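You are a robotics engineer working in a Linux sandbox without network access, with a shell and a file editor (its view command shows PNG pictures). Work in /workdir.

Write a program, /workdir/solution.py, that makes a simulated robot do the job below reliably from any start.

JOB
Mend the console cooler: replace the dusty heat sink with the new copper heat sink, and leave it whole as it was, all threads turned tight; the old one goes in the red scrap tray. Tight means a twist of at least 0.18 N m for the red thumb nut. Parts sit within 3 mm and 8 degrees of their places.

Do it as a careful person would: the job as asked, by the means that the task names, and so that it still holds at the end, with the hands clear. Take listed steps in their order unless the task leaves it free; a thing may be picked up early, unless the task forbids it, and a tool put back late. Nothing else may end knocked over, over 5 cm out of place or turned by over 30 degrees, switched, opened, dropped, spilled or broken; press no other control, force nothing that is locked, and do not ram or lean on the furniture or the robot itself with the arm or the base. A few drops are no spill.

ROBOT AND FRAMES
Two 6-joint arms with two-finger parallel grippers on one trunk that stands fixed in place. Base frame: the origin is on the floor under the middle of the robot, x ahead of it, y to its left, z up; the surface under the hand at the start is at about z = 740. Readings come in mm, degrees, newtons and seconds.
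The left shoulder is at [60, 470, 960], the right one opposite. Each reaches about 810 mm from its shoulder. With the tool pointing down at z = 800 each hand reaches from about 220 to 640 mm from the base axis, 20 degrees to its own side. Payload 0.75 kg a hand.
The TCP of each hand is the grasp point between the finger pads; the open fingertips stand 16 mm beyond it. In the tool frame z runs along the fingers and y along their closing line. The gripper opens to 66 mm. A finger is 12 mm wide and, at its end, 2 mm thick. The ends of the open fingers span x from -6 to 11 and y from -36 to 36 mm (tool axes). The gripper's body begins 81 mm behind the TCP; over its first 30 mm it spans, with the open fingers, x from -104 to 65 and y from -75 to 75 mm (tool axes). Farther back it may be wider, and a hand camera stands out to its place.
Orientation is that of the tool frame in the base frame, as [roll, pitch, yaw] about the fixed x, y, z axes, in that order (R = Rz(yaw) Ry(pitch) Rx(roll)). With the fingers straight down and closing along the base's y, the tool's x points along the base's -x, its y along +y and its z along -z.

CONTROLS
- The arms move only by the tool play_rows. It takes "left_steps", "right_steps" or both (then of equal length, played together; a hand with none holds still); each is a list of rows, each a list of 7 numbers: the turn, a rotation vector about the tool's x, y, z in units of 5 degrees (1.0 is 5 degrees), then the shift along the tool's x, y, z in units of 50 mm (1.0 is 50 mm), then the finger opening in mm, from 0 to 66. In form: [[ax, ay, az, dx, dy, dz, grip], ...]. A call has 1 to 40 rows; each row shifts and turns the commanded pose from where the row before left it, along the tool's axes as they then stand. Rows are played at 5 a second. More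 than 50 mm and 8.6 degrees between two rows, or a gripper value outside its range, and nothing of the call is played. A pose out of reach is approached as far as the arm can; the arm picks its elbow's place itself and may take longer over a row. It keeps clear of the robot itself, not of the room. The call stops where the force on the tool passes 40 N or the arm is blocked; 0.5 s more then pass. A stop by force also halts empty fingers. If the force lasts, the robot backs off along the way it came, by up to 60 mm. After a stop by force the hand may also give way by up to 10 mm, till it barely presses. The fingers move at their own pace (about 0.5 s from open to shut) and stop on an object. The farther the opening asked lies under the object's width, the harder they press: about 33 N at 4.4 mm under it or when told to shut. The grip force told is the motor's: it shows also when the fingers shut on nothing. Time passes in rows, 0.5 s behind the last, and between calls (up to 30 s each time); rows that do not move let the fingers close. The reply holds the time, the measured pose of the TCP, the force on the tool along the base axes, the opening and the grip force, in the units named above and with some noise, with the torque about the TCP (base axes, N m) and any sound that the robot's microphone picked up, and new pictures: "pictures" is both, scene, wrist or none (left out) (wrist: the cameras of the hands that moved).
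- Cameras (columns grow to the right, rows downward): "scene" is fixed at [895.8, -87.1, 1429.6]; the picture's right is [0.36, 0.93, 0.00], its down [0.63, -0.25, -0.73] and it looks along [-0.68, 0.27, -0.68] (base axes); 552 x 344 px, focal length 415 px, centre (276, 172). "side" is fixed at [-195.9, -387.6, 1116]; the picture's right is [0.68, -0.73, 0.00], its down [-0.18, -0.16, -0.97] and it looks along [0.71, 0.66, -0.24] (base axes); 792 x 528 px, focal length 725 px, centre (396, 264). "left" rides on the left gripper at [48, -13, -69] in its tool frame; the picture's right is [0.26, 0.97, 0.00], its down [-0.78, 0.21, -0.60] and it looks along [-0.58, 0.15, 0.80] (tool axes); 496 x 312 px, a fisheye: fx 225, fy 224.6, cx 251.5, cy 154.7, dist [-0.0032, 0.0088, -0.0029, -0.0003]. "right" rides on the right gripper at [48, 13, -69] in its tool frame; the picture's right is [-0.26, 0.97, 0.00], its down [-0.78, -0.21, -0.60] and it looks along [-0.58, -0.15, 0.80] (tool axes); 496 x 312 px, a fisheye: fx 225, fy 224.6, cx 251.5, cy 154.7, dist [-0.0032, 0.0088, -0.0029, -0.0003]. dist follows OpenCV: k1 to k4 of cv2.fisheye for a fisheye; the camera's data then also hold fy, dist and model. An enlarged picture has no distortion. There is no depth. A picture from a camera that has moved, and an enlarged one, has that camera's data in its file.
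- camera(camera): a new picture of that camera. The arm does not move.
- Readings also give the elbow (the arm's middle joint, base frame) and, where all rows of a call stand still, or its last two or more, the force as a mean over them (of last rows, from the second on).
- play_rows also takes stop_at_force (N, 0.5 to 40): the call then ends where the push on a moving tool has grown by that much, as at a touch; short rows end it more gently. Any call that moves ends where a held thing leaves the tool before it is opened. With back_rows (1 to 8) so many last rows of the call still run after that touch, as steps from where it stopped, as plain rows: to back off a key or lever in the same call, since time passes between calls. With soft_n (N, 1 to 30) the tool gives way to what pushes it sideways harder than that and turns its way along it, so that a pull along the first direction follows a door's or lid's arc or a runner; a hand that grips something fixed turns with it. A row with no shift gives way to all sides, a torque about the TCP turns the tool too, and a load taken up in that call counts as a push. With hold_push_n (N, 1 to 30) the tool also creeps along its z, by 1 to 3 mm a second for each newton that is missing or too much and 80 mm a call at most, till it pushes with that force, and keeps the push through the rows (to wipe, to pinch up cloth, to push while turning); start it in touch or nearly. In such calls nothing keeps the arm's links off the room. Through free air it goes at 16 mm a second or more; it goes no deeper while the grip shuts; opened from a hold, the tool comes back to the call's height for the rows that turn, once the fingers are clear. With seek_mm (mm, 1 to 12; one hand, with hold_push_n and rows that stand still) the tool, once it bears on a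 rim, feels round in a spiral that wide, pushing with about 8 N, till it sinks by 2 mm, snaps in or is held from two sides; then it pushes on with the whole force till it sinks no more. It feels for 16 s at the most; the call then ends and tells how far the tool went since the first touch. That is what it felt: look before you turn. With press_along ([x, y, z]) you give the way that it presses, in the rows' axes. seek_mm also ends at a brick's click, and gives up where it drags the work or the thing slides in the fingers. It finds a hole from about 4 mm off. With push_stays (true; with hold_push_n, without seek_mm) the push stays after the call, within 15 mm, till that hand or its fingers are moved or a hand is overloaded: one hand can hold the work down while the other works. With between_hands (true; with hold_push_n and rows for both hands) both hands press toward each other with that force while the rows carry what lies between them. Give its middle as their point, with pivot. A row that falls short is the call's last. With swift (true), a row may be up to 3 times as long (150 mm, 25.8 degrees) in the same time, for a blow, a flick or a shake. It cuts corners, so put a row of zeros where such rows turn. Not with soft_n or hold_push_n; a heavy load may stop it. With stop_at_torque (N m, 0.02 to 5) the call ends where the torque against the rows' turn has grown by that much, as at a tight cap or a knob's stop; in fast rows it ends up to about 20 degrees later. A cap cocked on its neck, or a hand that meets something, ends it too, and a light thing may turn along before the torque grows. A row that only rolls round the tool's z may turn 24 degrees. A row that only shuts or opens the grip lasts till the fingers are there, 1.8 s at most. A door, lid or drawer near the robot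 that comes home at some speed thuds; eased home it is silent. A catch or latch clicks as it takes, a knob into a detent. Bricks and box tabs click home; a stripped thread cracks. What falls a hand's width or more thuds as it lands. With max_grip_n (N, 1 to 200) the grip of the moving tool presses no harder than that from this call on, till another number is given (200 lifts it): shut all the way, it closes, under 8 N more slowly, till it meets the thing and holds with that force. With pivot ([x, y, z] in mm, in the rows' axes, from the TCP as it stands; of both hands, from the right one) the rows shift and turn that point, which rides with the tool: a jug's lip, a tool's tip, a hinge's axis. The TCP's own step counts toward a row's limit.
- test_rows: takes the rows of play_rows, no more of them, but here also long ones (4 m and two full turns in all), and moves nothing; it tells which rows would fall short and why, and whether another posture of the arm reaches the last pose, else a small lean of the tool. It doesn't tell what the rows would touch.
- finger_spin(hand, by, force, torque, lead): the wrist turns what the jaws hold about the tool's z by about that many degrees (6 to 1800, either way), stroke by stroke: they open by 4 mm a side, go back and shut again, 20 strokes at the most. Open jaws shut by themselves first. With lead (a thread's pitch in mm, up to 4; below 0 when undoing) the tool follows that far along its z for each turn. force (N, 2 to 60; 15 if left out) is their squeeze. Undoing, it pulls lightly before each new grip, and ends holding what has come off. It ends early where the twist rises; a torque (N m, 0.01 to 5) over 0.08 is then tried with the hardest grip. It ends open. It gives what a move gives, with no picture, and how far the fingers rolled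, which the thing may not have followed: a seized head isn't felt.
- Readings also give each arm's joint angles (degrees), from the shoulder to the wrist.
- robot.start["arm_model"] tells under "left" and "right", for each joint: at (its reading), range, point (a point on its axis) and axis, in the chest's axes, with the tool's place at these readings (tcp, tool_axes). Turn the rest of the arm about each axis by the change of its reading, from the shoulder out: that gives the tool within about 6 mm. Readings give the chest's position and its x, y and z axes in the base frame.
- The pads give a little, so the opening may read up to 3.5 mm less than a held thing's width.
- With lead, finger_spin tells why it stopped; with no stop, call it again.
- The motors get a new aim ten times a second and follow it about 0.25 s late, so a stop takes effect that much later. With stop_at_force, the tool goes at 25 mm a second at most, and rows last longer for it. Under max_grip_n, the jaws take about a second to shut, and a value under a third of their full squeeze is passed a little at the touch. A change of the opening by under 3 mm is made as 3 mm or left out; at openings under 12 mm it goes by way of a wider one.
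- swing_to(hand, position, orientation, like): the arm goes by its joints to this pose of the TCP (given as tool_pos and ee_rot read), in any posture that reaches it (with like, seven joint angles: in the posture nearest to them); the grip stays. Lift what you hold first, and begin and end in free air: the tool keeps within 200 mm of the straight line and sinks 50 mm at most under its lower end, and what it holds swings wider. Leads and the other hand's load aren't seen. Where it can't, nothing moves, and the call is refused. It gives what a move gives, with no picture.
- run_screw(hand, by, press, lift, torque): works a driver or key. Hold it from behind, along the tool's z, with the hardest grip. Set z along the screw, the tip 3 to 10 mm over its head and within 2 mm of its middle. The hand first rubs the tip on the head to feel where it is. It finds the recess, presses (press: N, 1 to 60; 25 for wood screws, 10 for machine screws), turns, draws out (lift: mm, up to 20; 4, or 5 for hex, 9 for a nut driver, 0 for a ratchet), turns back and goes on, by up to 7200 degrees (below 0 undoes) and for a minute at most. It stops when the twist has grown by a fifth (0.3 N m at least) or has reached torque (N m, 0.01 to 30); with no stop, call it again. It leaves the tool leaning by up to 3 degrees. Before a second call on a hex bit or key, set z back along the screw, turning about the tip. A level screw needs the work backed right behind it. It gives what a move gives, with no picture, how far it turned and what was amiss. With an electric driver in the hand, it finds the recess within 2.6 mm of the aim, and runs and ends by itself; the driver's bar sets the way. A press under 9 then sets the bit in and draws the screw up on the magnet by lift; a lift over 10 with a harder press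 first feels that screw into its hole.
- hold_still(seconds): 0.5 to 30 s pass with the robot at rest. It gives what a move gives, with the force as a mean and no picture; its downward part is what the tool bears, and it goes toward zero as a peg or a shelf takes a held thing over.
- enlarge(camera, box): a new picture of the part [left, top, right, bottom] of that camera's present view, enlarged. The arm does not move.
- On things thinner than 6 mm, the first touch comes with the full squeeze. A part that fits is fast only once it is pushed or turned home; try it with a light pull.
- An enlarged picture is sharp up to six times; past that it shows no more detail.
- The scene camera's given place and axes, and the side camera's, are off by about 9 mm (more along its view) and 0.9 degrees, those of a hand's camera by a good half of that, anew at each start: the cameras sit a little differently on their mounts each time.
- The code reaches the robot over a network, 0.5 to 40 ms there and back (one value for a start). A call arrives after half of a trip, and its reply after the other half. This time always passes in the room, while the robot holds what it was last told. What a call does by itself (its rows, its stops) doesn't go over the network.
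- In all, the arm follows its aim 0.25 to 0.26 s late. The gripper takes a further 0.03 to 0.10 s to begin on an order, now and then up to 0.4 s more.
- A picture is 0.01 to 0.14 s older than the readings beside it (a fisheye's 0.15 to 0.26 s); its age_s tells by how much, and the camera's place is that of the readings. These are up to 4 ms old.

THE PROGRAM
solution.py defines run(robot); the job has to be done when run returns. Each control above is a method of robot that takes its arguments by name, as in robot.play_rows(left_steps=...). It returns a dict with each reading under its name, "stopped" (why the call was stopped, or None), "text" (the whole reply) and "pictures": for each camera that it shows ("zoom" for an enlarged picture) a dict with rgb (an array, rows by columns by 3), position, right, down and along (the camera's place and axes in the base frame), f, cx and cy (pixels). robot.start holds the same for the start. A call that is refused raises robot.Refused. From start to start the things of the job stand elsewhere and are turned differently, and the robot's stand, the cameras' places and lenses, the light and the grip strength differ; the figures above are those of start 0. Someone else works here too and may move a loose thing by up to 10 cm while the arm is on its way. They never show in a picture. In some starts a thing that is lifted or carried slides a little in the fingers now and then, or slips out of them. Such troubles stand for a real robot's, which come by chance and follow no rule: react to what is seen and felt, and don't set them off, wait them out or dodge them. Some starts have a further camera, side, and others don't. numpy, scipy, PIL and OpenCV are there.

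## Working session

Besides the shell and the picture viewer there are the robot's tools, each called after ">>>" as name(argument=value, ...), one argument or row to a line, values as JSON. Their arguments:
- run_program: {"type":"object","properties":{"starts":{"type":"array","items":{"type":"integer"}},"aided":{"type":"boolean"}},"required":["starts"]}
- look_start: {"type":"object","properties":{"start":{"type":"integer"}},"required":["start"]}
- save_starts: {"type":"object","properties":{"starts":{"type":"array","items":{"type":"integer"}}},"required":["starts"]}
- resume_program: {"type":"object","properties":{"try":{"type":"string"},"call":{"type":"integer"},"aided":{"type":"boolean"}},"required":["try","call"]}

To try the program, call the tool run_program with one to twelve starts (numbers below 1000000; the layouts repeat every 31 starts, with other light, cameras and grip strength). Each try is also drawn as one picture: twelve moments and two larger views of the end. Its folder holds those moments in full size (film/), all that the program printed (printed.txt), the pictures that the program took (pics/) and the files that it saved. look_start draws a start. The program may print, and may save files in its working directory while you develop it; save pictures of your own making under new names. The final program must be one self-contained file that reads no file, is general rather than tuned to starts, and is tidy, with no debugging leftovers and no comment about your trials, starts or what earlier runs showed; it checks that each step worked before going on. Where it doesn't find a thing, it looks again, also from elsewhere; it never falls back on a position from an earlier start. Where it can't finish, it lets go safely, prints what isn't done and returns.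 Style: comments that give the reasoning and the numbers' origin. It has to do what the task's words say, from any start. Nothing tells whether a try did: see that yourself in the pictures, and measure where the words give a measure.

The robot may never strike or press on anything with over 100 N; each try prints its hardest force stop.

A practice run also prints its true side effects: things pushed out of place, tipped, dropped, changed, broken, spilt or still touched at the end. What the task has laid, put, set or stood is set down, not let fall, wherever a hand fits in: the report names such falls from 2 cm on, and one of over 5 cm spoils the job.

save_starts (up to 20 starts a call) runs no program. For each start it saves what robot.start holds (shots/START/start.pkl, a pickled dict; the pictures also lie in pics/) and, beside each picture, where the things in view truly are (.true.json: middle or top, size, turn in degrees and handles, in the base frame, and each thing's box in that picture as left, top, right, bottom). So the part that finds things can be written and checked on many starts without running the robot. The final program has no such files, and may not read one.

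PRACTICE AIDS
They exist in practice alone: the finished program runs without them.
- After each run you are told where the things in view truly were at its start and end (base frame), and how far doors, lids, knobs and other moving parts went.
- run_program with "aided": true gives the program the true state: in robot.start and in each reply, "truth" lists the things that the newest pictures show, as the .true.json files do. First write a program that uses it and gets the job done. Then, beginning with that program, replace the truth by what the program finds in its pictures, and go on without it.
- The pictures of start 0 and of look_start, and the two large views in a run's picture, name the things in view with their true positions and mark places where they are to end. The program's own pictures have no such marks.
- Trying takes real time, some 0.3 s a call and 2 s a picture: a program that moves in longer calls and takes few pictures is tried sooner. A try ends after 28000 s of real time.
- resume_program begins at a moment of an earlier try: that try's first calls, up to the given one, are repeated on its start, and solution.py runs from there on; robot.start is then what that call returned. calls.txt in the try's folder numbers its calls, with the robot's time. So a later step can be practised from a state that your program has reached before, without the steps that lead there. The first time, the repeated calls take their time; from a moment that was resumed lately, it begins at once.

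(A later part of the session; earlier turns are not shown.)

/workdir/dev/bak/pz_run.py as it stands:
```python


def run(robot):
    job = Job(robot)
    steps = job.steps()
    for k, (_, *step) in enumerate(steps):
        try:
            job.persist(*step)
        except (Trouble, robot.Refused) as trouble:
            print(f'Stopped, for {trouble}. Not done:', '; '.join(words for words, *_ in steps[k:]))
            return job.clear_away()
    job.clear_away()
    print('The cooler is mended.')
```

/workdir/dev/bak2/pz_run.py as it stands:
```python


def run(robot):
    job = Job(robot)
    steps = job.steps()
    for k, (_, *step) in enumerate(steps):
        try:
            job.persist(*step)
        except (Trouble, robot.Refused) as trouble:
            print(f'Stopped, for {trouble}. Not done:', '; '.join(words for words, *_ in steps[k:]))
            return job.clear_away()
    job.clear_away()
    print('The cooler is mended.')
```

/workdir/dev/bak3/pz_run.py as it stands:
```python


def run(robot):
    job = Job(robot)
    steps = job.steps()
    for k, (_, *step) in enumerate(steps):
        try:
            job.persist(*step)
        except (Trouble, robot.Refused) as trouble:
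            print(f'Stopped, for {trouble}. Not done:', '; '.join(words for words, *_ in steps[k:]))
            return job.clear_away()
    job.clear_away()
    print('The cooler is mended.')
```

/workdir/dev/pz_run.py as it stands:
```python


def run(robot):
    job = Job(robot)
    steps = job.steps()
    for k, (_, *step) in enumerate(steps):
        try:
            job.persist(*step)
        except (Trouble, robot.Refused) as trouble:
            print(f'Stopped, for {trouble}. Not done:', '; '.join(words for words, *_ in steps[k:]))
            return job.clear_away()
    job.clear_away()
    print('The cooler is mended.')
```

```bash
cd /workdir/dev; ls; cat mk.sh; wc -l p*.py; ls ../runs | tail -5
```

```text
bak
bak2
bak3
bd.py
bm.py
bundle.py
cons.py
dfit.py
e1.py
e10.py
e11.py
e12.py
e13.py
e14.py
e15.py
e16.py
e17.py
e18.py
e19.py
e2.py
e20.py
e3.py
e30.py
e4.py
e5.py
e6.py
e7.py
e8.py
e9.py
e_a0.py
e_cal.py
e_lib.py
ed.py
ff.py
ff2.py
g1.py
g10.py
g11.py
g12.py
g13.py
g14.py
g15.py
g16.py
g17.py
g18.py
g19.py
g2.py
g20.py
g21.py
g22.py
g23.py
g24.py
g3.py
g30.py
g31.py
g32.py
g33.py
g34.py
g35.py
g36.py
g37.py
g38.py
g4.py
g5.py
g6.py
g7.py
g8.py
g9.py
good_044.py
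gz.py
h1.py
h10.py
h11.py
h12.py
h13.py
h14.py
h2.py
h3.py
h4.py
h5.py
h6.py
h7.py
h8.py
h9.py
kin.py
lg.py
lib0.py
ls_log.py
mk.sh
mont.py
new_p4.py
nuttab.py
nz.py
off.py
old_p3.py
old_p3b.py
old_p4.py
old_p7.py
old_p7b.py
old_p9.py
old_p9b.py
p0_head.py
p1_pose.py
p2_shape.py
p3_models.py
p4_fit.py
p4b_find.py
p5_kin.py
p6_arm.py
p7_eyes.py
p8_plan.py
p9_job.py
plot.py
pz_run.py
reach.py
reach2.py
res.py
res2.py
rp.py
ser.py
show.py
st.py
sv.py
t1.py
tm.py
tr.py
truth.py
v.py
x_dbg.py
x_flip.py
x_inj.py
x_log.py
#!/bin/bash
# mk.sh files... : concatenates the solution's pieces and the extra files
cd /workdir/dev; cat $(LC_ALL=C ls p[0-9]*_*.py) pz_run.py "$@" > ../solution.py; python3 -m py_compile ../solution.py && wc -l ../solution.py
   23 p0_head.py
   57 p1_pose.py
  117 p2_shape.py
  224 p3_models.py
  164 p4_fit.py
   69 p4b_find.py
   43 p5_kin.py
  197 p6_arm.py
  425 p7_eyes.py
  151 p8_plan.py
  503 p9_job.py
   17 plot.py
   13 pz_run.py
 2003 total
055_start448
055_start449
055_start450
055_start452
055_start453
```

```bash
cd /workdir/dev; ./mk.sh; sed -n 1,420p ../solution.py
```

```text
1986 ../solution.py
"""Mends the console cooler: the dusty heat sink goes to the scrap tray, the copper one in its place.

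The cooler is a stack on two threaded studs: heat sink, air collar, fan, clamp bar and two thumb
nuts. It is taken down from the top, each part is laid on a bare spot, and it is built up again.

Seeing   Each thing has a model of its edges, which is fitted to enlarged pictures of the hand's
         camera. A held part and the console are measured in the same picture.
Moving   The joints' zeros and the camera's place on the hand are found from views of the console.
         Each joint's aim leads by its friction, and the last millimetres are felt.
Checking Every grip is checked by the opening, every fit by its depth and by a picture, and the nuts
         by their twist. A step that fails is tried again after a new look.
"""
import functools
import itertools

import numpy as np
import cv2
from numpy.linalg import inv
from scipy import ndimage
from scipy.optimize import least_squares
from scipy.spatial import ConvexHull
from scipy.spatial.transform import Rotation


# ---------------------------------------------------------------------------
# Poses: 4 x 4 matrices, millimetres and degrees
# ---------------------------------------------------------------------------

def pose(xyz=(0, 0, 0), turn=(0, 0, 0)):
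    """Pose from a position and a rotation vector."""
    T = np.eye(4)
    T[:3, :3] = Rotation.from_rotvec(np.array(turn, float), degrees=True).as_matrix()
    T[:3, 3] = xyz
    return T


def shift(x=0.0, y=0.0, z=0.0):
    return pose((x, y, z))


def rot_x(angle):
    return pose(turn=(angle, 0, 0))


def rot_y(angle):
    return pose(turn=(0, angle, 0))


def rot_z(angle):
    return pose(turn=(0, 0, angle))


def apply(T, points):
    return np.asarray(points, float) @ T[:3, :3].T + T[:3, 3]


def turn_of(T):
    return Rotation.from_matrix(T[:3, :3]).as_rotvec(degrees=True)


def six(T):
    """Position and rotation vector in one row; pose(*np.split(row, 2)) undoes it."""
    return np.concatenate([T[:3, 3], turn_of(T)])


def yaw_of(T):
    return np.degrees(np.arctan2(T[1, 0] - T[0, 1], T[0, 0] + T[1, 1]))


def tilt_of(T):
    return np.degrees(np.arccos(np.clip(T[2, 2], -1, 1)))


def wrap(angle, period=360.0):
    return (angle + period / 2) % period - period / 2


def norm(v):
    return float(np.linalg.norm(v))


# ---------------------------------------------------------------------------
# Shapes: the edges that a camera can see, and the solids that hide them
# ---------------------------------------------------------------------------

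class Shape:
    """A rigid thing: sample points on its edges, and its convex solids."""

    def __init__(self, spacing):
        self.spacing = spacing
        self.points = np.zeros((0, 3))
        self.tangents = np.zeros((0, 3))
        self.solids = []        # (outward normals, offsets) of convex bodies
        self.corners = np.zeros((0, 3))
        self.posts = []         # upright cylinders: their outline depends on the view

    def _add(self, points, tangents):
        self.points = np.vstack([self.points, points])
        self.tangents = np.vstack([self.tangents, tangents])

    def line(self, a, b):
        a, b = np.array(a, float), np.array(b, float)
        count = max(1, round(norm(b - a) / self.spacing))
        along = (np.arange(count)[:, None] + 0.5) / count
        self._add(a + along * (b - a), np.tile((b - a) / norm(b - a), (count, 1)))

    def outline(self, corners, z):
        for a, b in zip(corners, np.roll(corners, -1, axis=0)):
            self.line((*a, z), (*b, z))

    def circle(self, x, y, z, radius):
        count = max(10, round(2 * np.pi * radius / self.spacing))
        a = (np.arange(count) + 0.5) * 2 * np.pi / count
        self._add(np.c_[x + radius * np.cos(a), y + radius * np.sin(a), np.full(count, z)],
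                  np.c_[-np.sin(a), np.cos(a), np.zeros(count)])

    def prism(self, corners, low, high):
        """All edges of an upright prism."""
        self.outline(corners, low)
        self.outline(corners, high)
        for corner in corners:
            self.line((*corner, low), (*corner, high))

    def solid(self, corners):
        planes = np.unique(np.round(ConvexHull(corners).equations, 5), axis=0)
        self.solids.append((planes[:, :3], planes[:, 3]))
        self.corners = np.vstack([self.corners, corners])

    def block(self, corners, low, high):
        self.solid([(*c, z) for c in corners for z in (low, high)])

    def box(self, corners, low, high):
        self.prism(corners, low, high)
        self.block(corners, low, high)

    def walls(self, outer, inner, high):
        for k in range(len(outer)):
            self.block([outer[k - 1], outer[k], inner[k], inner[k - 1]], 0, high)

    def post(self, x, y, radius, low, high):
        self.block(ngon(x, y, radius), low, high)
        self.posts.append((x, y, radius, low, high))

    def edges_from(self, eye):
        """Edge points and tangents, with the posts' outlines as seen from eye."""
        sides = Shape(self.spacing)
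        for x, y, radius, low, high in self.posts:
            dx, dy = eye[0] - x, eye[1] - y
            if np.hypot(dx, dy) > 2 * radius:
                for sign in (1, -1):
                    a = np.arctan2(dy, dx) + sign * np.arccos(radius / np.hypot(dx, dy))
                    foot = (x + radius * np.cos(a), y + radius * np.sin(a))
                    sides.line((*foot, low), (*foot, high))
        return np.vstack([self.points, sides.points]), np.vstack([self.tangents, sides.tangents])

    def hides(self, eye, points, grow):
        """Which of the points (own frame) lie behind the solids, these grown by grow."""
        hidden = np.zeros(len(points), bool)
        for normals, offsets in self.solids:
            at_point = points @ normals.T + offsets - grow
            at_eye = normals @ eye + offsets - grow
            with np.errstate(divide='ignore', invalid='ignore'):
                crossing = at_point / (at_point - at_eye)
            enter = np.where(at_point > 0, np.where(at_eye < 0, crossing, 2), 0).max(1)
            leave = np.where((at_point <= 0) & (at_eye > 0), crossing, 1).min(1)
            hidden |= enter < leave
        return hidden

    def probes(self):
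        """Points all over the finished shape, with which it is tested against another."""
        return np.vstack([self.edges_from((1000, 0, 0))[0][::2], self.corners])

    def distance(self, points):
        """About how far the nearest of the points (own frame) lies outside the solids."""
        return min((points @ normals.T + offsets).max(1).min() for normals, offsets in self.solids)


def room_between(shape, T, other, place):
    """About how far apart the two shapes are, each at its pose."""
    return min(shape.distance(apply(inv(T) @ place, other.probes)),
               other.distance(apply(inv(place) @ T, shape.corners)))


def rect(x, y, size_x, size_y):
    return np.array([(x + i * size_x / 2, y + j * size_y / 2)
                     for i, j in ((-1, -1), (1, -1), (1, 1), (-1, 1))])


def square(size):
    return rect(0, 0, size, size)


def ngon(x, y, radius, count=12):
    a = np.arange(count) * 2 * np.pi / count
    return np.c_[x + radius * np.cos(a), y + radius * np.sin(a)]


# ---------------------------------------------------------------------------
# The things of the job
#
# Sizes were measured in the hand cameras' pictures. Each thing's origin lies under its
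# middle, at the level of its foot. The console's lies under the cooler, with x along the
# line of the two studs and y towards the four ports.
# ---------------------------------------------------------------------------

TABLE = 740.0               # height of the table's top; the job board lies on it
BOARD = TABLE + 12.0
STUD_X, STUD_TOP = 48.0, 98.0
THREAD = 5.9                # how far a nut rises till it is free; it then rests on the stud's tip
FIN_PITCH = 4.79


def console_shape():
    s = Shape(3.0)
    s.outline(rect(0, -5, 200, 150), 15)            # circuit board
    s.block(rect(0, -5, 216, 166), 0, 14.8)
    s.outline(rect(0, -5, 216, 166.2), 21.4)        # the shell's rim
    s.outline(rect(0, -5, 207.6, 157.8), 21.4)
    s.walls(rect(0, -5, 216, 166), rect(0, -5, 208, 158), 21.2)
    for x in (-30, -10, 10, 30):                    # memory chips
        s.outline(rect(x, -57, 14.3, 10.3), 15.8)
    for x in (-74.85, -47.9, 47.9, 74.85):          # ports
        s.outline(rect(x, 61, 17.6, 16.2), 24.5)
        s.block(rect(x, 61, 17.6, 16.2), 15, 24.5)
    for x, ys in ((-85.9, (25, -30, -45)), (85.9, (30, 15, -45))):      # capacitors
        for y in ys:
            s.circle(x, y, 24.5, 3.65)
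            s.block(ngon(x, y, 3.65), 15, 24.5)
    s.outline(square(61.1), 24.1)                   # the socket's frame and the processor in it
    s.walls(square(61.1), square(56), 24)
    s.outline(square(39.4), 16.7)
    s.outline(square(29.6), 18.1)
    for x in (-STUD_X, STUD_X):
        s.post(x, 0, 2.95, 20, STUD_TOP - 1.5)
        s.circle(x, 0, STUD_TOP, 2.0)
    return s


def sink_shape():
    s = Shape(1.5)
    s.block(square(54), 0, 32)
    s.outline(square(54), 0)
    for corner in square(54):
        s.line((*corner, 0), (*corner, 32))
    for k in range(12):
        s.outline(rect((k - 5.5) * FIN_PITCH, 0, 1.36, 54), 32)
    return s


def collar_shape():
    s = Shape(1.5)
    s.box(square(54), 0, 12)
    s.circle(0, 0, 12, 22.2)
    for side in (1, -1):
        s.box(rect(side * 42.25, 0, 30.5, 19.7), 2.1, 12)
        s.circle(side * STUD_X, 0, 12, 3.7)
        s.post(side * 20.1, side * 20.1, 1.95, 12, 17.5)        # pins that hold the fan
    return s


def fan_shape():
    s = Shape(1.5)
    s.prism(square(50), 0, 15)
    s.block(square(50), 0, 14.2)
    for x, y in square(40.2):
        s.circle(x, y, 15, 2.5)
    s.circle(0, 0, 15, 23.8)
    s.circle(0, 0, 14.5, 8.55)                      # the sticker on the hub
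    return s


def bar_shape():
    """Its rounded long edges show 15.5 or 16 mm apart, as the light falls. So the ends and the
    holes get more points: they, not the width, are to tell the distance."""
    s = Shape(4.0)
    s.box(rect(0, 0, 117, 15.7), 0, 9)
    s.spacing = 0.5
    for side in (1, -1):
        s.line((side * 58.5, -7, 9), (side * 58.5, 7, 9))
        s.circle(side * STUD_X, 0, 9, 3.8)
    return s


def nut_shape():
    """Its ridges stand only 0.3 mm off the mean circle, so it is taken as round."""
    s = Shape(0.7)
    for z, radius in ((15, 12.8), (4.5, 13.6), (15, 3.55)):
        s.circle(0, 0, z, radius)
    s.block(ngon(0, 0, 12.7, 24), 5, 15)
    return s


def boss_shape():
    """The ring of the boss under a nut, which shows when it lies on its head. The nut's shape then
    fits 2 mm low, so the ring is put that much higher."""
    s = Shape(0.7)
    s.circle(0, 0, 17, 7.9)
    return s


def tray_shape():
    s = Shape(3.0)
    for k in range(4):                              # the corners are round, so they are left out
        for half, z in ((49.7, 26.5), (49.0, 0)):
            s.line(*apply(rot_z(90 * k), [(half, -40, z), (half, 40, z)]))
    s.block(square(97), 0, 4)
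    s.walls(square(97), square(94), 26.3)
    return s


def board_shape():
    s = Shape(8.0)
    s.outline(rect(0, 0, 620, 240), 12)
    s.block(rect(0, 0, 620, 240), 0, 11.8)
    return s


def fingers_shape(opening):
    """The two fingers in the tool's frame, with the outline that the hand's camera sees."""
    s = Shape(1.0)
    for side in (1, -1):
        def at(x, outward, z):
            return x, side * (opening / 2 + outward), z

        s.line(at(-2.1, 0, 16), at(-19.8, 4.9, -34))
        s.line(at(-2.1, 0, 16), at(7.8, 0, 16))
        s.line(at(7.8, 2.0, 16), at(13.8, 15.0, -14))
        s.solid([at(-2.1, 0, 16), at(7.8, 0, 16), at(7.8, 2.0, 16), at(-2.1, 2.0, 16),
                 at(-19.8, 4.9, -34), at(17.8, 4.9, -34), at(17.8, 23.7, -34), at(-10, 23.7, -34)])
    return s


@functools.lru_cache
def hand_shape(opening, lens):
    """All of the hand that could touch something: fingers, the 7 mm that they sweep as they shut,
    body (as given) and camera."""
    s = fingers_shape(opening)
    for side in (1, -1):
        s.block(rect(2.85, side * (opening / 2 - 3.5), 9.9, 7), 6, 16)
    s.block(rect(-19.5, 0, 169, 150), -200, -81)
    s.block(rect(lens[0], lens[1], 44, 44), -81, lens[2] + 6)
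    return s


def stand_shape(margin):
    """The robot's own stand: a slab that may overhang the table, and the arms' feet on it."""
    s = Shape(10.0)
    s.box(rect(0, 0, 384 + 2 * margin, 1200 + 2 * margin), 770 - margin, 833 + margin)
    for y in (-470, 470):
        s.box(ngon(60, y, 100 + margin), 833, 930 + margin)
    return s


def leaflet_shape(margin):
    """The leaflet on its prop, leaning back from the middle of its foot, with a margin at its ends."""
    s, ends = Shape(10.0), (-210 - margin, 210 + margin)
    s.solid([(x, y, z) for x in ends for y, z in ((0, 0), (195, 0), (175, 265))])
    for x in ends:
        s.line((x, 0, 0), (x, 175, 265))
    s.line(*((x, 175, 265) for x in ends))
    return s


class Thing:
    """Something on the table, and what is known of its place.

    size:   of its bounding box; the fingers close along its y.
    colour: of its top, as log(red / green), log(blue / green) and log(brightness).
    period: the turn about z after which it looks the same.
    tips:   the fingertips' height over its foot: low, since a part may slide some mm in the pads.
            Though the hand be 3 mm low, they clear the part beneath, and the camera the studs.
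    seat:   its place in the console.
    marks:  the points of it that have to meet their mates: holes, or corners.
    entry:  how far over the seat these first meet.
    alike:  moves after which most of its edges still match, so that a fit may lock on there.
    """

    def __init__(self, name, shape, size, colour, period, tips=0.0, seat=None, marks=(), entry=0,
                 alike=()):
        self.name, self.shape, self.size, self.colour = name, shape, np.array(size, float), colour
        self.period, self.tips, self.seat, self.entry, self.alike = period, tips, seat, entry, alike
        self.least = 0.43 if period == 1 else 0.5   # share of its edges that a fit has to find
        self.marks = np.array([(*mark, 0.0) for mark in marks])
        self.T = None           # its pose, once it is found
        self.seated = False     # it sits in the console and moves with it
        self.spot = None        # the place kept free to lay it down
        self.askew = False      # it may lie at any height, and not flat
        self.on_head = False    # a nut that has fallen may land so

    def sigma(self, spread, height, tilt):
        """The uncertainty of its pose, for a fit. A narrow side hardly shows its tilt, and would
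        take any that suits the shading; so it is allowed less of it."""
        tilts = tilt * np.minimum(self.size[1::-1] / 54, 1) ** 2
        return spread, spread, height, *tilts, np.degrees(2 * spread / norm(self.size[:2]))

    def corners(self):
        return np.array([(*c, z) for c in rect(0, 0, *self.size[:2]) for z in (0, self.size[2])])


def make_things():
    red, holes = (1.1, -0.15, 3.9), [(-STUD_X, 0), (STUD_X, 0)]
    fins = [shift(k * FIN_PITCH) for k in (-1, 1)] + [shift(0, y) for y in (-14, -7, 7, 14)]
    sinks = [Thing(name, sink_shape(), (54, 54, 32), colour, 180, 16, shift(z=19), square(54), 5, fins)
             for name, colour in (('dusty heat sink', (0.2, -0.18, 3.7)),
                                  ('copper heat sink', (0.48, -0.33, 4.2)))]
    nuts = [Thing(name, nut_shape(), (27, 27, 15), red, 1, 4, shift(x, 0, 87), [(0, 0)], 11)
            for name, x in (('first thumb nut', -STUD_X), ('second thumb nut', STUD_X))]
    return [
        Thing('job board', board_shape(), (620, 240, 12), (0.09, -0.03, 4.9), 180),
        Thing('console', console_shape(), (216, 176, 18.2), (-0.45, 0.28, 4.2), 360,
              alike=[shift(0, -10) @ rot_z(180)]),
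        Thing('scrap tray', tray_shape(), (100, 100, 26.5), red, 90),
        *sinks,
        Thing('air collar', collar_shape(), (115, 54, 12), (-0.38, 0.42, 4.4), 180,
              5, shift(z=51), holes, 45),
        Thing('fan', fan_shape(), (50, 50, 15), (0.04, -0.07, 3.2), 90,
              5, shift(z=63), [(20, 20), (-20, -20)], 8),
        Thing('clamp bar', bar_shape(), (117, 16, 9), (0.04, -0.04, 4.8), 180,
              3.5, shift(z=78), holes, 20, [shift(-7), shift(7)]),
```

```bash
cd /workdir/dev; sed -n 420,900p ../solution.py
```

```text
              3.5, shift(z=78), holes, 20, [shift(-7), shift(7)]),
        *nuts]

# ---------------------------------------------------------------------------
# Pictures, and fitting a shape's edges to them
# ---------------------------------------------------------------------------

class View:
    """One picture with its lens. Camera axes: x right, y down, z along the view."""

    def __init__(self, picture):
        self.rgb = np.asarray(picture['rgb'])[..., :3]
        self.f, self.centre = picture['f'], np.array([picture['cx'], picture['cy']]) - 0.5
        self.dist = picture.get('dist')
        self.told = np.eye(4)
        self.told[:3, :3] = Rotation.from_matrix(
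            np.c_[picture['right'], picture['down'], picture['along']]).as_matrix()
        self.told[:3, 3] = picture['position']
        self.smooth = cv2.GaussianBlur(self.rgb.astype(np.float32), (0, 0), 0.6)

    def project(self, points):
        if self.dist is None:
            return self.centre + self.f * points[..., :2] / np.maximum(points[..., 2:], 1e-3)
        side = np.maximum(np.hypot(points[..., 0], points[..., 1]), 1e-9)
        angle = np.arctan2(side, points[..., 2])
        radius = angle * (1 + sum(k * angle ** (2 * i + 2) for i, k in enumerate(self.dist)))
        return self.centre + self.f * points[..., :2] * (radius / side)[..., None]

    def shows(self, points, margin=4):
        pixels = self.project(points)
        size = np.array(self.rgb.shape[1::-1])
        return (points[..., 2] > 5) & ((pixels > margin) & (pixels < size - 1 - margin)).all(-1)


def sample(image, pixels):
    pixels = pixels.astype(np.float32)
    return cv2.remap(image, pixels[..., 0], pixels[..., 1], cv2.INTER_LINEAR,
                     borderMode=cv2.BORDER_REPLICATE)


def seen_edges(view, shape, T, others):
    """The shape's edge points and tangents that the view shows, in camera axes."""
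    eye = inv(T)[:3, 3]
    points, tangents = shape.edges_from(eye)
    keep = view.shows(apply(T, points)) & ~shape.hides(eye, points, -0.15)
    points = apply(T, points)
    for other, place, grow in others:
        back = inv(place)
        keep &= ~other.hides(back[:3, 3], apply(back, points), grow)
    return points[keep], tangents[keep] @ T[:3, :3].T, keep


class Crossings:
    """The picture's edges along the normals of a shape's projected edge points."""

    STEP = 0.5      # pixels between samples of a normal

    def __init__(self, view, points, tangents, frame, reach):
        pixels = view.project(points)
        along = view.project(points + 0.05 * tangents) - pixels
        along /= np.maximum(np.linalg.norm(along, axis=1, keepdims=True), 1e-9)
        normal = along[:, ::-1] * (1, -1)
        # Pixels that each point moves along its normal per mm or degree of the frame.
        moves = [np.tile(axis, (len(points), 1)) for axis in frame[:3, :3].T]
        moves += [np.cross(np.radians(axis), points - frame[:3, 3]) for axis in frame[:3, :3].T]
        self.slope = np.stack([((view.project(points + 0.02 * m) - pixels) * normal).sum(1) / 0.02
                               for m in moves], 1)
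        self.offsets = np.arange(-reach, reach + 0.1, self.STEP)
        lines = pixels[:, None] + self.offsets[None, :, None] * normal[:, None]
        profile = sum(sample(view.smooth, lines + t * along[:, None]) for t in range(-2, 3)) / 5
        change = np.linalg.norm(ndimage.gaussian_filter1d(profile, 1.3, axis=1, order=1), axis=2)
        change /= self.STEP
        left, mid, right = change[:, :-2], change[:, 1:-1], change[:, 2:]
        peak = (mid > left) & (mid >= right)
        fine = 0.5 * (left - right) / np.minimum(left - 2 * mid + right, -1e-9)
        self.where = self.offsets[1:-1] + self.STEP * np.clip(fine, -0.5, 0.5)
        # Contrast is taken relative to the brightness, so that dark parts count as well. Grain
        # gives about 0.01 a pixel, a clear edge 0.1 and more.
        contrast = mid / (profile[:, 1:-1].mean(2) + 40)
        self.strength = np.where(peak, contrast ** 2 / (contrast ** 2 + 0.04 ** 2), 0)

    def scores(self, steps, width):
        """How well the edges agree after each of the steps, blurred by width pixels."""
        table = self.strength.copy()
        for k in range(1, int(2.5 * width / self.STEP) + 1):
            faded = self.strength * np.exp(-0.5 * (k * self.STEP / width) ** 2)
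            table[:, k:] = np.maximum(table[:, k:], faded[:, :-k])
            table[:, :-k] = np.maximum(table[:, :-k], faded[:, k:])
        table[:, 0] = table[:, -1] = 0
        column = np.rint((steps @ self.slope.T - self.offsets[1]) / self.STEP).astype(int)
        return table[np.arange(len(table)), np.clip(column, 0, table.shape[1] - 1)].sum(1)

    def nearest(self, step, width):
        """For each point its best edge near where the step takes it, and that edge's weight."""
        miss = self.where - (self.slope @ step)[:, None]
        weight = self.strength * np.exp(-0.5 * (miss / width) ** 2)
        rows, best = np.arange(len(miss)), weight.argmax(1)
        return self.where[rows, best], weight[rows, best]


class Fit:
    """A fitted pose, and the share of its seen edge points that were found."""

    def __init__(self, T, share=0.0, count=0):
        self.T, self.share, self.count = T, share, count


def fit_shape(view, shape, guess, frame, sigma, others=()):
    """Pose of the shape in camera axes.

    The guess is taken to be off by sigma: three shifts along, and three turns about, the
    axes of frame. Others lists (shape, pose, grow) of what may stand in front. A random
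    search on ever sharper edges finds the right neighbourhood, weighted least squares
    does the rest.
    """
    sigma = np.asarray(sigma, float)
    random = np.random.default_rng(0)
    total = np.zeros(6)

    def placed(step):
        return frame @ pose(step[:3], step[3:]) @ inv(frame) @ guess

    def look(reach):
        points, tangents, _ = seen_edges(view, shape, placed(total), others)
        if len(points) < 12:
            return None
        return Crossings(view, points, tangents, frame @ shift(*total[:3]), reach)

    def settle(edges, step, widths):
        for width in widths:
            where, weight = edges.nearest(step, width)
            # Neighbouring points err together, so each counts as if off by 1.5 pixels.
            weighted = edges.slope.T * weight / 1.5 ** 2
            hessian = weighted @ edges.slope + np.diag(sigma ** -2)
            step = np.linalg.solve(hessian, weighted @ where - total / sigma ** 2)
        return step, weight

    edges = look(2)
    if edges is None:
        return Fit(guess)
    blur = float(np.median(np.linalg.norm(edges.slope * sigma, axis=1)))
    for share in (1.0, 0.4):
        edges = look(np.clip(3.5 * blur * share, 6, 70))
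        if edges is None:
            return Fit(guess)
        scatter, steps = sigma * share, np.zeros((1, 6))
        width = max(0.35 * blur * share, 1.0)
        while True:
            steps = np.vstack([steps, steps[random.integers(len(steps), size=1500)]
                               + scatter * random.normal(size=(1500, 6))])
            score = edges.scores(steps, width) - (((total + steps) / sigma) ** 2).sum(1)
            steps = steps[np.argsort(-score)[:40]]
            if width <= 1.0:
                break
            width, scatter = max(0.65 * width, 1.0), 0.55 * scatter
        steps = np.array([settle(edges, s, (2.5, 1.8, 1.3, 1.0))[0] for s in steps[::4]])
        total = total + steps[np.argmax(
            edges.scores(steps, 0.9) - (((total + steps) / sigma) ** 2).sum(1))]
    for _ in range(2):
        edges = look(5)
        if edges is None:
            return Fit(guess)
        step, weight = settle(edges, np.zeros(6), (1.2, 1.0, 0.9, 0.9))
        total = total + step
    return Fit(placed(total), float(weight.mean()), len(weight))


# ---------------------------------------------------------------------------
# Looking for a thing anywhere: the picture is laid flat and matched with the thing's top
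# ---------------------------------------------------------------------------

class TopView:
    """A picture laid out on the plane z = 0 of a frame: rows along y, columns along x."""

    def __init__(self, view, frame, xs, ys, others=()):
        self.frame, self.xs, self.ys, self.mm = frame, xs, ys, xs[1] - xs[0]
        x, y = np.meshgrid(xs, ys)
        points = apply(inv(view.pose) @ frame, np.stack([x, y, 0 * x], -1))
        pixels = view.project(points)
        # The picture is smoothed to the grid's fineness, so that fine patterns don't alias.
        fine = view.f * self.mm / max(abs((inv(frame) @ view.pose)[2, 3]), 50)
        self.rgb = sample(cv2.GaussianBlur(view.smooth, (0, 0), max(0.3 * fine, 0.3)), pixels)
        self.seen = view.shows(points)
        for shape, place, grow in others:
            self.seen[self.seen] = ~shape.hides(inv(place)[:3, 3],
                                                apply(inv(place), points[self.seen]), grow)
        dy, dx = [ndimage.gaussian_filter(self.rgb, (1, 1, 0), order=order) /
                  (self.rgb.mean(2, keepdims=True) + 40) for order in ((1, 0, 0), (0, 1, 0))]
        # An edge's direction is kept as a doubled angle, since its sense does not matter.
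        field = ((dx + 1j * dy) ** 2).sum(2)
        self.edges = field / (np.abs(field) + 0.04 ** 2) * self.seen
        logs = np.log(cv2.GaussianBlur(self.rgb, (0, 0), 1.5) + 10)
        self.colour = np.stack([logs[..., 0] - logs[..., 1], logs[..., 2] - logs[..., 1],
                                logs.mean(2)], -1)

    def likeness(self, colour, spread=(0.17, 0.17, 0.8)):
        """From 0 to 1. Light and colour cast move a colour by about the spread."""
        return np.exp(-0.5 * (((self.colour - colour) / spread) ** 2).sum(2)) * self.seen

    def matches(self, thing, radius):
        """The five likeliest poses of the thing, with their scores, if its top lies in this plane
        and its middle within radius of the frame's."""
        top = np.abs(thing.shape.points[:, 2] - thing.size[2]) < 3.5
        points, tangents = thing.shape.points[top], thing.shape.tangents[top]
        inside = np.mgrid[-0.45:0.45:12j, -0.45:0.45:12j, 1:1:1j].reshape(3, -1).T * thing.size
        half = int(norm(thing.size[:2]) / 2 / self.mm) + 3
        edges = ndimage.gaussian_filter(self.edges, 0.8).astype(np.complex64)
        pale = np.array(thing.colour) * (0.55, 0.55, 1) + (0, 0, 0.9)      # as glare shows it
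        alike = np.maximum(self.likeness(thing.colour), 0.5 * self.likeness(pale))
        maps = (edges.real.copy(), edges.imag.copy(), alike.astype(np.float32))

        def gathered(image, where, weights):
            kernel = np.zeros((2 * half + 1,) * 2, np.float32)
            cells = np.rint(where[:, :2] / self.mm).astype(int) + half
            np.add.at(kernel, (cells[:, 1], cells[:, 0]), weights / len(where))
            return cv2.filter2D(image, -1, kernel, borderType=cv2.BORDER_CONSTANT)

        # Each step turns the thing's far end by about two cells.
        yaws = np.arange(0, min(thing.period, 180), min(np.degrees(2.0 / half), 6))
        best, best_yaw = np.zeros(self.seen.shape), np.zeros(self.seen.shape)
        for yaw in yaws:
            turned, along = apply(rot_z(yaw), points), apply(rot_z(yaw), tangents)
            across = -(along[:, 0] + 1j * along[:, 1]) ** 2
            agree = gathered(maps[0], turned, across.real) + gathered(maps[1], turned, across.imag)
            score = (agree + 0.2) * (gathered(maps[2], apply(rot_z(yaw), inside), 1.0) + 0.03)
            best_yaw[score > best] = yaw
            best = np.maximum(best, score)
        best *= np.hypot(*np.meshgrid(self.xs, self.ys)) < radius
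        poses = []
        for _ in range(5):
            row, column = np.unravel_index(best.argmax(), best.shape)
            poses.append((best[row, column], self.frame @ pose(
                (self.xs[column], self.ys[row], -thing.size[2]), (0, 0, best_yaw[row, column]))))
            cv2.circle(best, (int(column), int(row)), int(0.7 * min(thing.size[:2]) / self.mm) + 3, 0, -1)
        return poses


# ---------------------------------------------------------------------------
# The arms' geometry (lengths and ranges as robot.start["arm_model"] gives them)
# ---------------------------------------------------------------------------

SHOULDER = {'left': np.array([60.0, 470.0, 960.0]), 'right': np.array([60.0, -470.0, 960.0])}
UPPER_ARM, ELBOW_OFFSET, FOREARM, HAND = 300.0, 59.55, 300.0, 199.7


def forward(side, q):
    """Tool pose for azimuth, shoulder, elbow, forearm roll, wrist pitch and tool roll."""
    T = shift(*SHOULDER[side]) @ rot_z(q[0]) @ rot_y(q[1]) @ shift(ELBOW_OFFSET, 0, UPPER_ARM)
    T = T @ rot_y(q[2] - 90) @ shift(FOREARM) @ rot_x(q[3]) @ rot_y(q[4]) @ rot_x(q[5])
    return T @ shift(HAND) @ rot_y(90)


def wrist_of(side, T):
    return T[..., :3, 3] - HAND * T[..., :3, 2] - SHOULDER[side]


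def joints(side, T):
    """The joint angles, elbow up, that give the tool pose T."""
    wrist = wrist_of(side, T)
    upper, span = np.hypot(ELBOW_OFFSET, UPPER_ARM), norm(wrist)

    def angle(a, b, opposite):
        return np.degrees(np.arccos(np.clip((a * a + b * b - opposite ** 2) / (2 * a * b), -1, 1)))

    crank = np.degrees(np.arctan2(ELBOW_OFFSET, UPPER_ARM))
    azimuth = np.degrees(np.arctan2(wrist[1], wrist[0]))
    shoulder = np.degrees(np.arccos(wrist[2] / span)) - angle(span, upper, FOREARM) - crank
    elbow = 180 - angle(upper, FOREARM, span) + crank
    rest = inv(rot_z(azimuth) @ rot_y(shoulder + elbow - 90)) @ T @ rot_y(-90)
    return np.array([azimuth, shoulder, elbow,
                     *Rotation.from_matrix(rest[:3, :3]).as_euler('XYX', degrees=True)])


def between(A, B, share):
    """The pose that share of the way from A to B."""
    T = A @ pose(turn=share * turn_of(inv(A) @ B))
    T[:3, 3] = A[:3, 3] + share * (B[:3, 3] - A[:3, 3])
    return T


# ---------------------------------------------------------------------------
# One arm: moving it exactly in spite of friction and of wrong joint zeros
# ---------------------------------------------------------------------------

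# Friction lets each joint trail its aim. Reading minus aim, in degrees, while the joint turns
# up (first row) and down (second row), as measured; each arm refines its own copy as it goes.
LAG = np.array([[-0.15, 0.3, 0.0, -0.15, -0.25, -0.25],
                [0.15, 1.8, 0.6, 0.15, 0.25, 0.25]])
OPEN = 66.0
# The joints' ranges. Wrist pitch is kept over 12 degrees: near 0 the two rolls line up and race.
LOWEST = np.array([-170, -100, 5, -150, 12, -169])
HIGHEST = np.array([170, 69.5, 170, 150, 123, 169])
STRAIGHTEST = 33.0          # the elbow's angle at full reach; the robot stops it at 31


def reach_of(elbow_zero):
    return norm(wrist_of('left', forward('left', (0, 0, STRAIGHTEST + elbow_zero, 0, 0, 0))))


class Trouble(Exception):
    """A step that did not work."""


class Lost(Trouble):
    """A thing is not where it should be."""

    def __init__(self, thing, how='is not where it was'):
        super().__init__(f'the {thing.name} {how}')
        self.thing = thing


class Arm:
    def __init__(self, robot, side):
        self.robot, self.side = robot, side
        self.zeros = np.zeros(6)            # true joint angles minus read ones
        self.reach = reach_of(0.0)          # how far the wrist gets from the shoulder
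        self.lag = LAG.copy()
        self.grip = OPEN
        self.calibrated = False
        self.take(robot.start)
        self.aim = self.slack()             # the commanded pose, from which the next row starts
        self.lens = View(robot.start['pictures'][side])
        self.mount = inv(self.read) @ self.lens.told

    def take(self, reply):
        self.reply = reply
        self.read = shift(*reply[self.side + '_tool_pos'])
        self.read[:3, :3] = Rotation.from_euler(
            'xyz', reply[self.side + '_ee_rot'], degrees=True).as_matrix()
        self.read_q = joints(self.side, self.read)
        self.opening = reply[self.side + '_opening']
        if reply.get('stopped'):            # the robot then takes its reading as the aim
            self.aim = self.read.copy()

    @property
    def tool(self):
        return forward(self.side, self.read_q + self.zeros)

    @property
    def camera(self):
        return self.tool @ self.mount

    @property
    def push(self):
        """The upward force on the tool. Friction alone gives about 3 N while it sinks."""
        return self.reply[self.side + '_force'][2]

    @property
    def twist(self):
        """The torque against a rising roll, friction included.

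        The last joint gives way by a degree for 0.14 N m. That and the torque reading are each
        off by about 0.04 N m, so their mean is taken.
        """
        return (0.14 * (joints(self.side, self.aim)[5] - self.read_q[5])
                - self.read[:3, 2] @ self.reply[self.side + '_wrist_torque']) / 2

    def hand(self, opening):
        return hand_shape(opening, tuple(self.mount[:3, 3].round()))

    def near(self, poses, spare=0.0):
        """Whether a pose, or each of many, is near enough to leave spare mm of reach."""
        return np.linalg.norm(wrist_of(self.side, poses), axis=-1) < self.reach - spare

    def stretch(self, T):
        """How far the pose lies within the last 30 mm of reach, where the arm moves coarsely."""
        return max(norm(wrist_of(self.side, T)) + 30 - self.reach, 0)

    def reaches(self, T, spare=0.0):
        """Whether the pose can be taken, with spare mm of reach and degrees of roll left."""
        if not self.near(T, spare):
            return False
        q = joints(self.side, T) - self.zeros
        return (q > LOWEST).all() and (q < HIGHEST).all() and abs(q[5]) < HIGHEST[5] - spare

    def rolled(self, T, roll):
        """The pose turned about its z, so that the last joint reads roll."""
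        return T @ rot_z(roll + self.zeros[5] - joints(self.side, T)[5])

    def within_reach(self, T):
        """The pose, drawn level towards the shoulder if it lies too far out."""
        x, y, z = wrist_of(self.side, T)
        excess = max(0.0, 1 - np.sqrt(self.reach ** 2 - z * z) / np.hypot(x, y))
        return shift(-excess * x, -excess * y) @ T

    def play(self, aims, **options):
        """Plays rows through the aims: poses, or numbers that set the grip. True if all ran."""
        rows = []
        for aim in aims:
            if np.isscalar(aim):
                self.grip = float(aim)
                rows.append([0.0] * 6 + [self.grip])
                continue
            start, whole = self.aim, six(inv(self.aim) @ aim)
            pure_roll = norm(whole[:5]) < 1e-6
            count = int(max(norm(whole[:3]) / 49, norm(whole[3:]) / (23.9 if pure_roll else 8.5))) + 1
            for k in range(count):
                stage = between(start, aim, (k + 1) / count)
                step, self.aim = six(inv(self.aim) @ stage), stage
                rows.append([*(step[3:] / 5).tolist(), *(step[:3] / 50).tolist(), self.grip])
        for k in range(0, len(rows), 40):
            self.take(self.robot.play_rows(**{self.side + '_steps': rows[k:k + 40]}, **options))
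            if self.reply['stopped']:
                return False
        return True

    def line(self, A, B, step=30.0):
        """The true joint angles along the straight line between two poses, step mm apart at most.
        The tool's roll goes by its joint, which cannot pass its stop."""
        q0, q1 = joints(self.side, A), joints(self.side, B)
        count = int(max(norm(B[:3, 3] - A[:3, 3]) / step, np.abs(q1 - q0).max() / min(7.0, step))) + 1
        for share in np.arange(1, count + 1) / count:
            stage = between(A @ rot_z(-q0[5]), B @ rot_z(-q1[5]), share)
            yield np.r_[joints(self.side, self.within_reach(stage))[:5], q0[5] + share * (q1[5] - q0[5])]

    def move(self, *poses, step=30.0, free=True, **options):
        """Moves the true tool along straight lines through the poses, step mm a row.

        Each joint's aim leads by its lag, so that the tool itself keeps to the line. A move
        through free air tells what the lags are.
        """
        here, q = self.tool, self.read_q
        lag = q - joints(self.side, self.aim)
        aims, run = [], np.zeros(6)
        for T in map(self.within_reach, poses):
            for wanted in self.line(here, T, step):
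                change = wanted - self.zeros - q
                q = q + change
                run = np.where(run * change > 0, run + change, change)
                lag = np.where(np.abs(run) < 0.03, lag, np.where(run > 0, *self.lag))
                aims.append(forward(self.side, q - lag))
            here = T
        done = self.play(aims, **options)
        miss = np.where(np.abs(run) < 0.03, 0, self.read_q - q)
        if done and np.abs(miss).max() > 3:     # more than any lag: the robot has cut the aim short
            self.settle()
            return False
        if done and free:       # sag shifts both lags of a joint, friction only the one in use
            self.lag += miss * np.where([run > 0, run < 0], 0.5, 0.3)
            self.lag = np.clip(self.lag, LAG - 1, LAG + 1)
        return done

    def rolls(self, start, end, step=23.8):
        """Aims that turn the last joint alone from one reading to the other."""
        base = self.aim @ rot_z(-joints(self.side, self.aim)[5])
        return [base @ rot_z(angle)
                for angle in np.linspace(start, end, int(abs(end - start) / step) + 2)[1:]]

    def slack(self):
        """The aim that leaves each joint in the middle of its friction, pressing on nothing."""
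        return forward(self.side, self.read_q - self.lag.mean(0))

    def settle(self):
        """Sets the commanded pose anew, without moving. No reading tells that pose, and rows only
        add to it, so the noted one drifts; but a swing states it outright."""
        T = self.slack()
        try:
            reply = self.robot.swing_to(
                hand=self.side, position=T[:3, 3].tolist(), like=self.reply[self.side + '_joint angles'],
                orientation=Rotation.from_matrix(T[:3, :3]).as_euler('xyz', degrees=True).tolist())
        except self.robot.Refused:
            return
        self.aim = T
        self.take(reply)

    def picture(self, box=None):
        """A picture of the hand's camera, enlarged to the box. Its pose is the calibrated one."""
        # A picture is up to 0.26 s older than the readings, so the arm has to be at rest.
        self.take(self.robot.hold_still(seconds=0.5))
        if box is None:
            view = View(self.robot.camera(camera=self.side)['pictures'][self.side])
        else:
            view = View(self.robot.enlarge(camera=self.side, box=list(box))['pictures']['zoom'])
        view.pose = self.camera
        return view


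# ---------------------------------------------------------------------------
# The workplace: where everything is, and how that is found out
# ---------------------------------------------------------------------------
```

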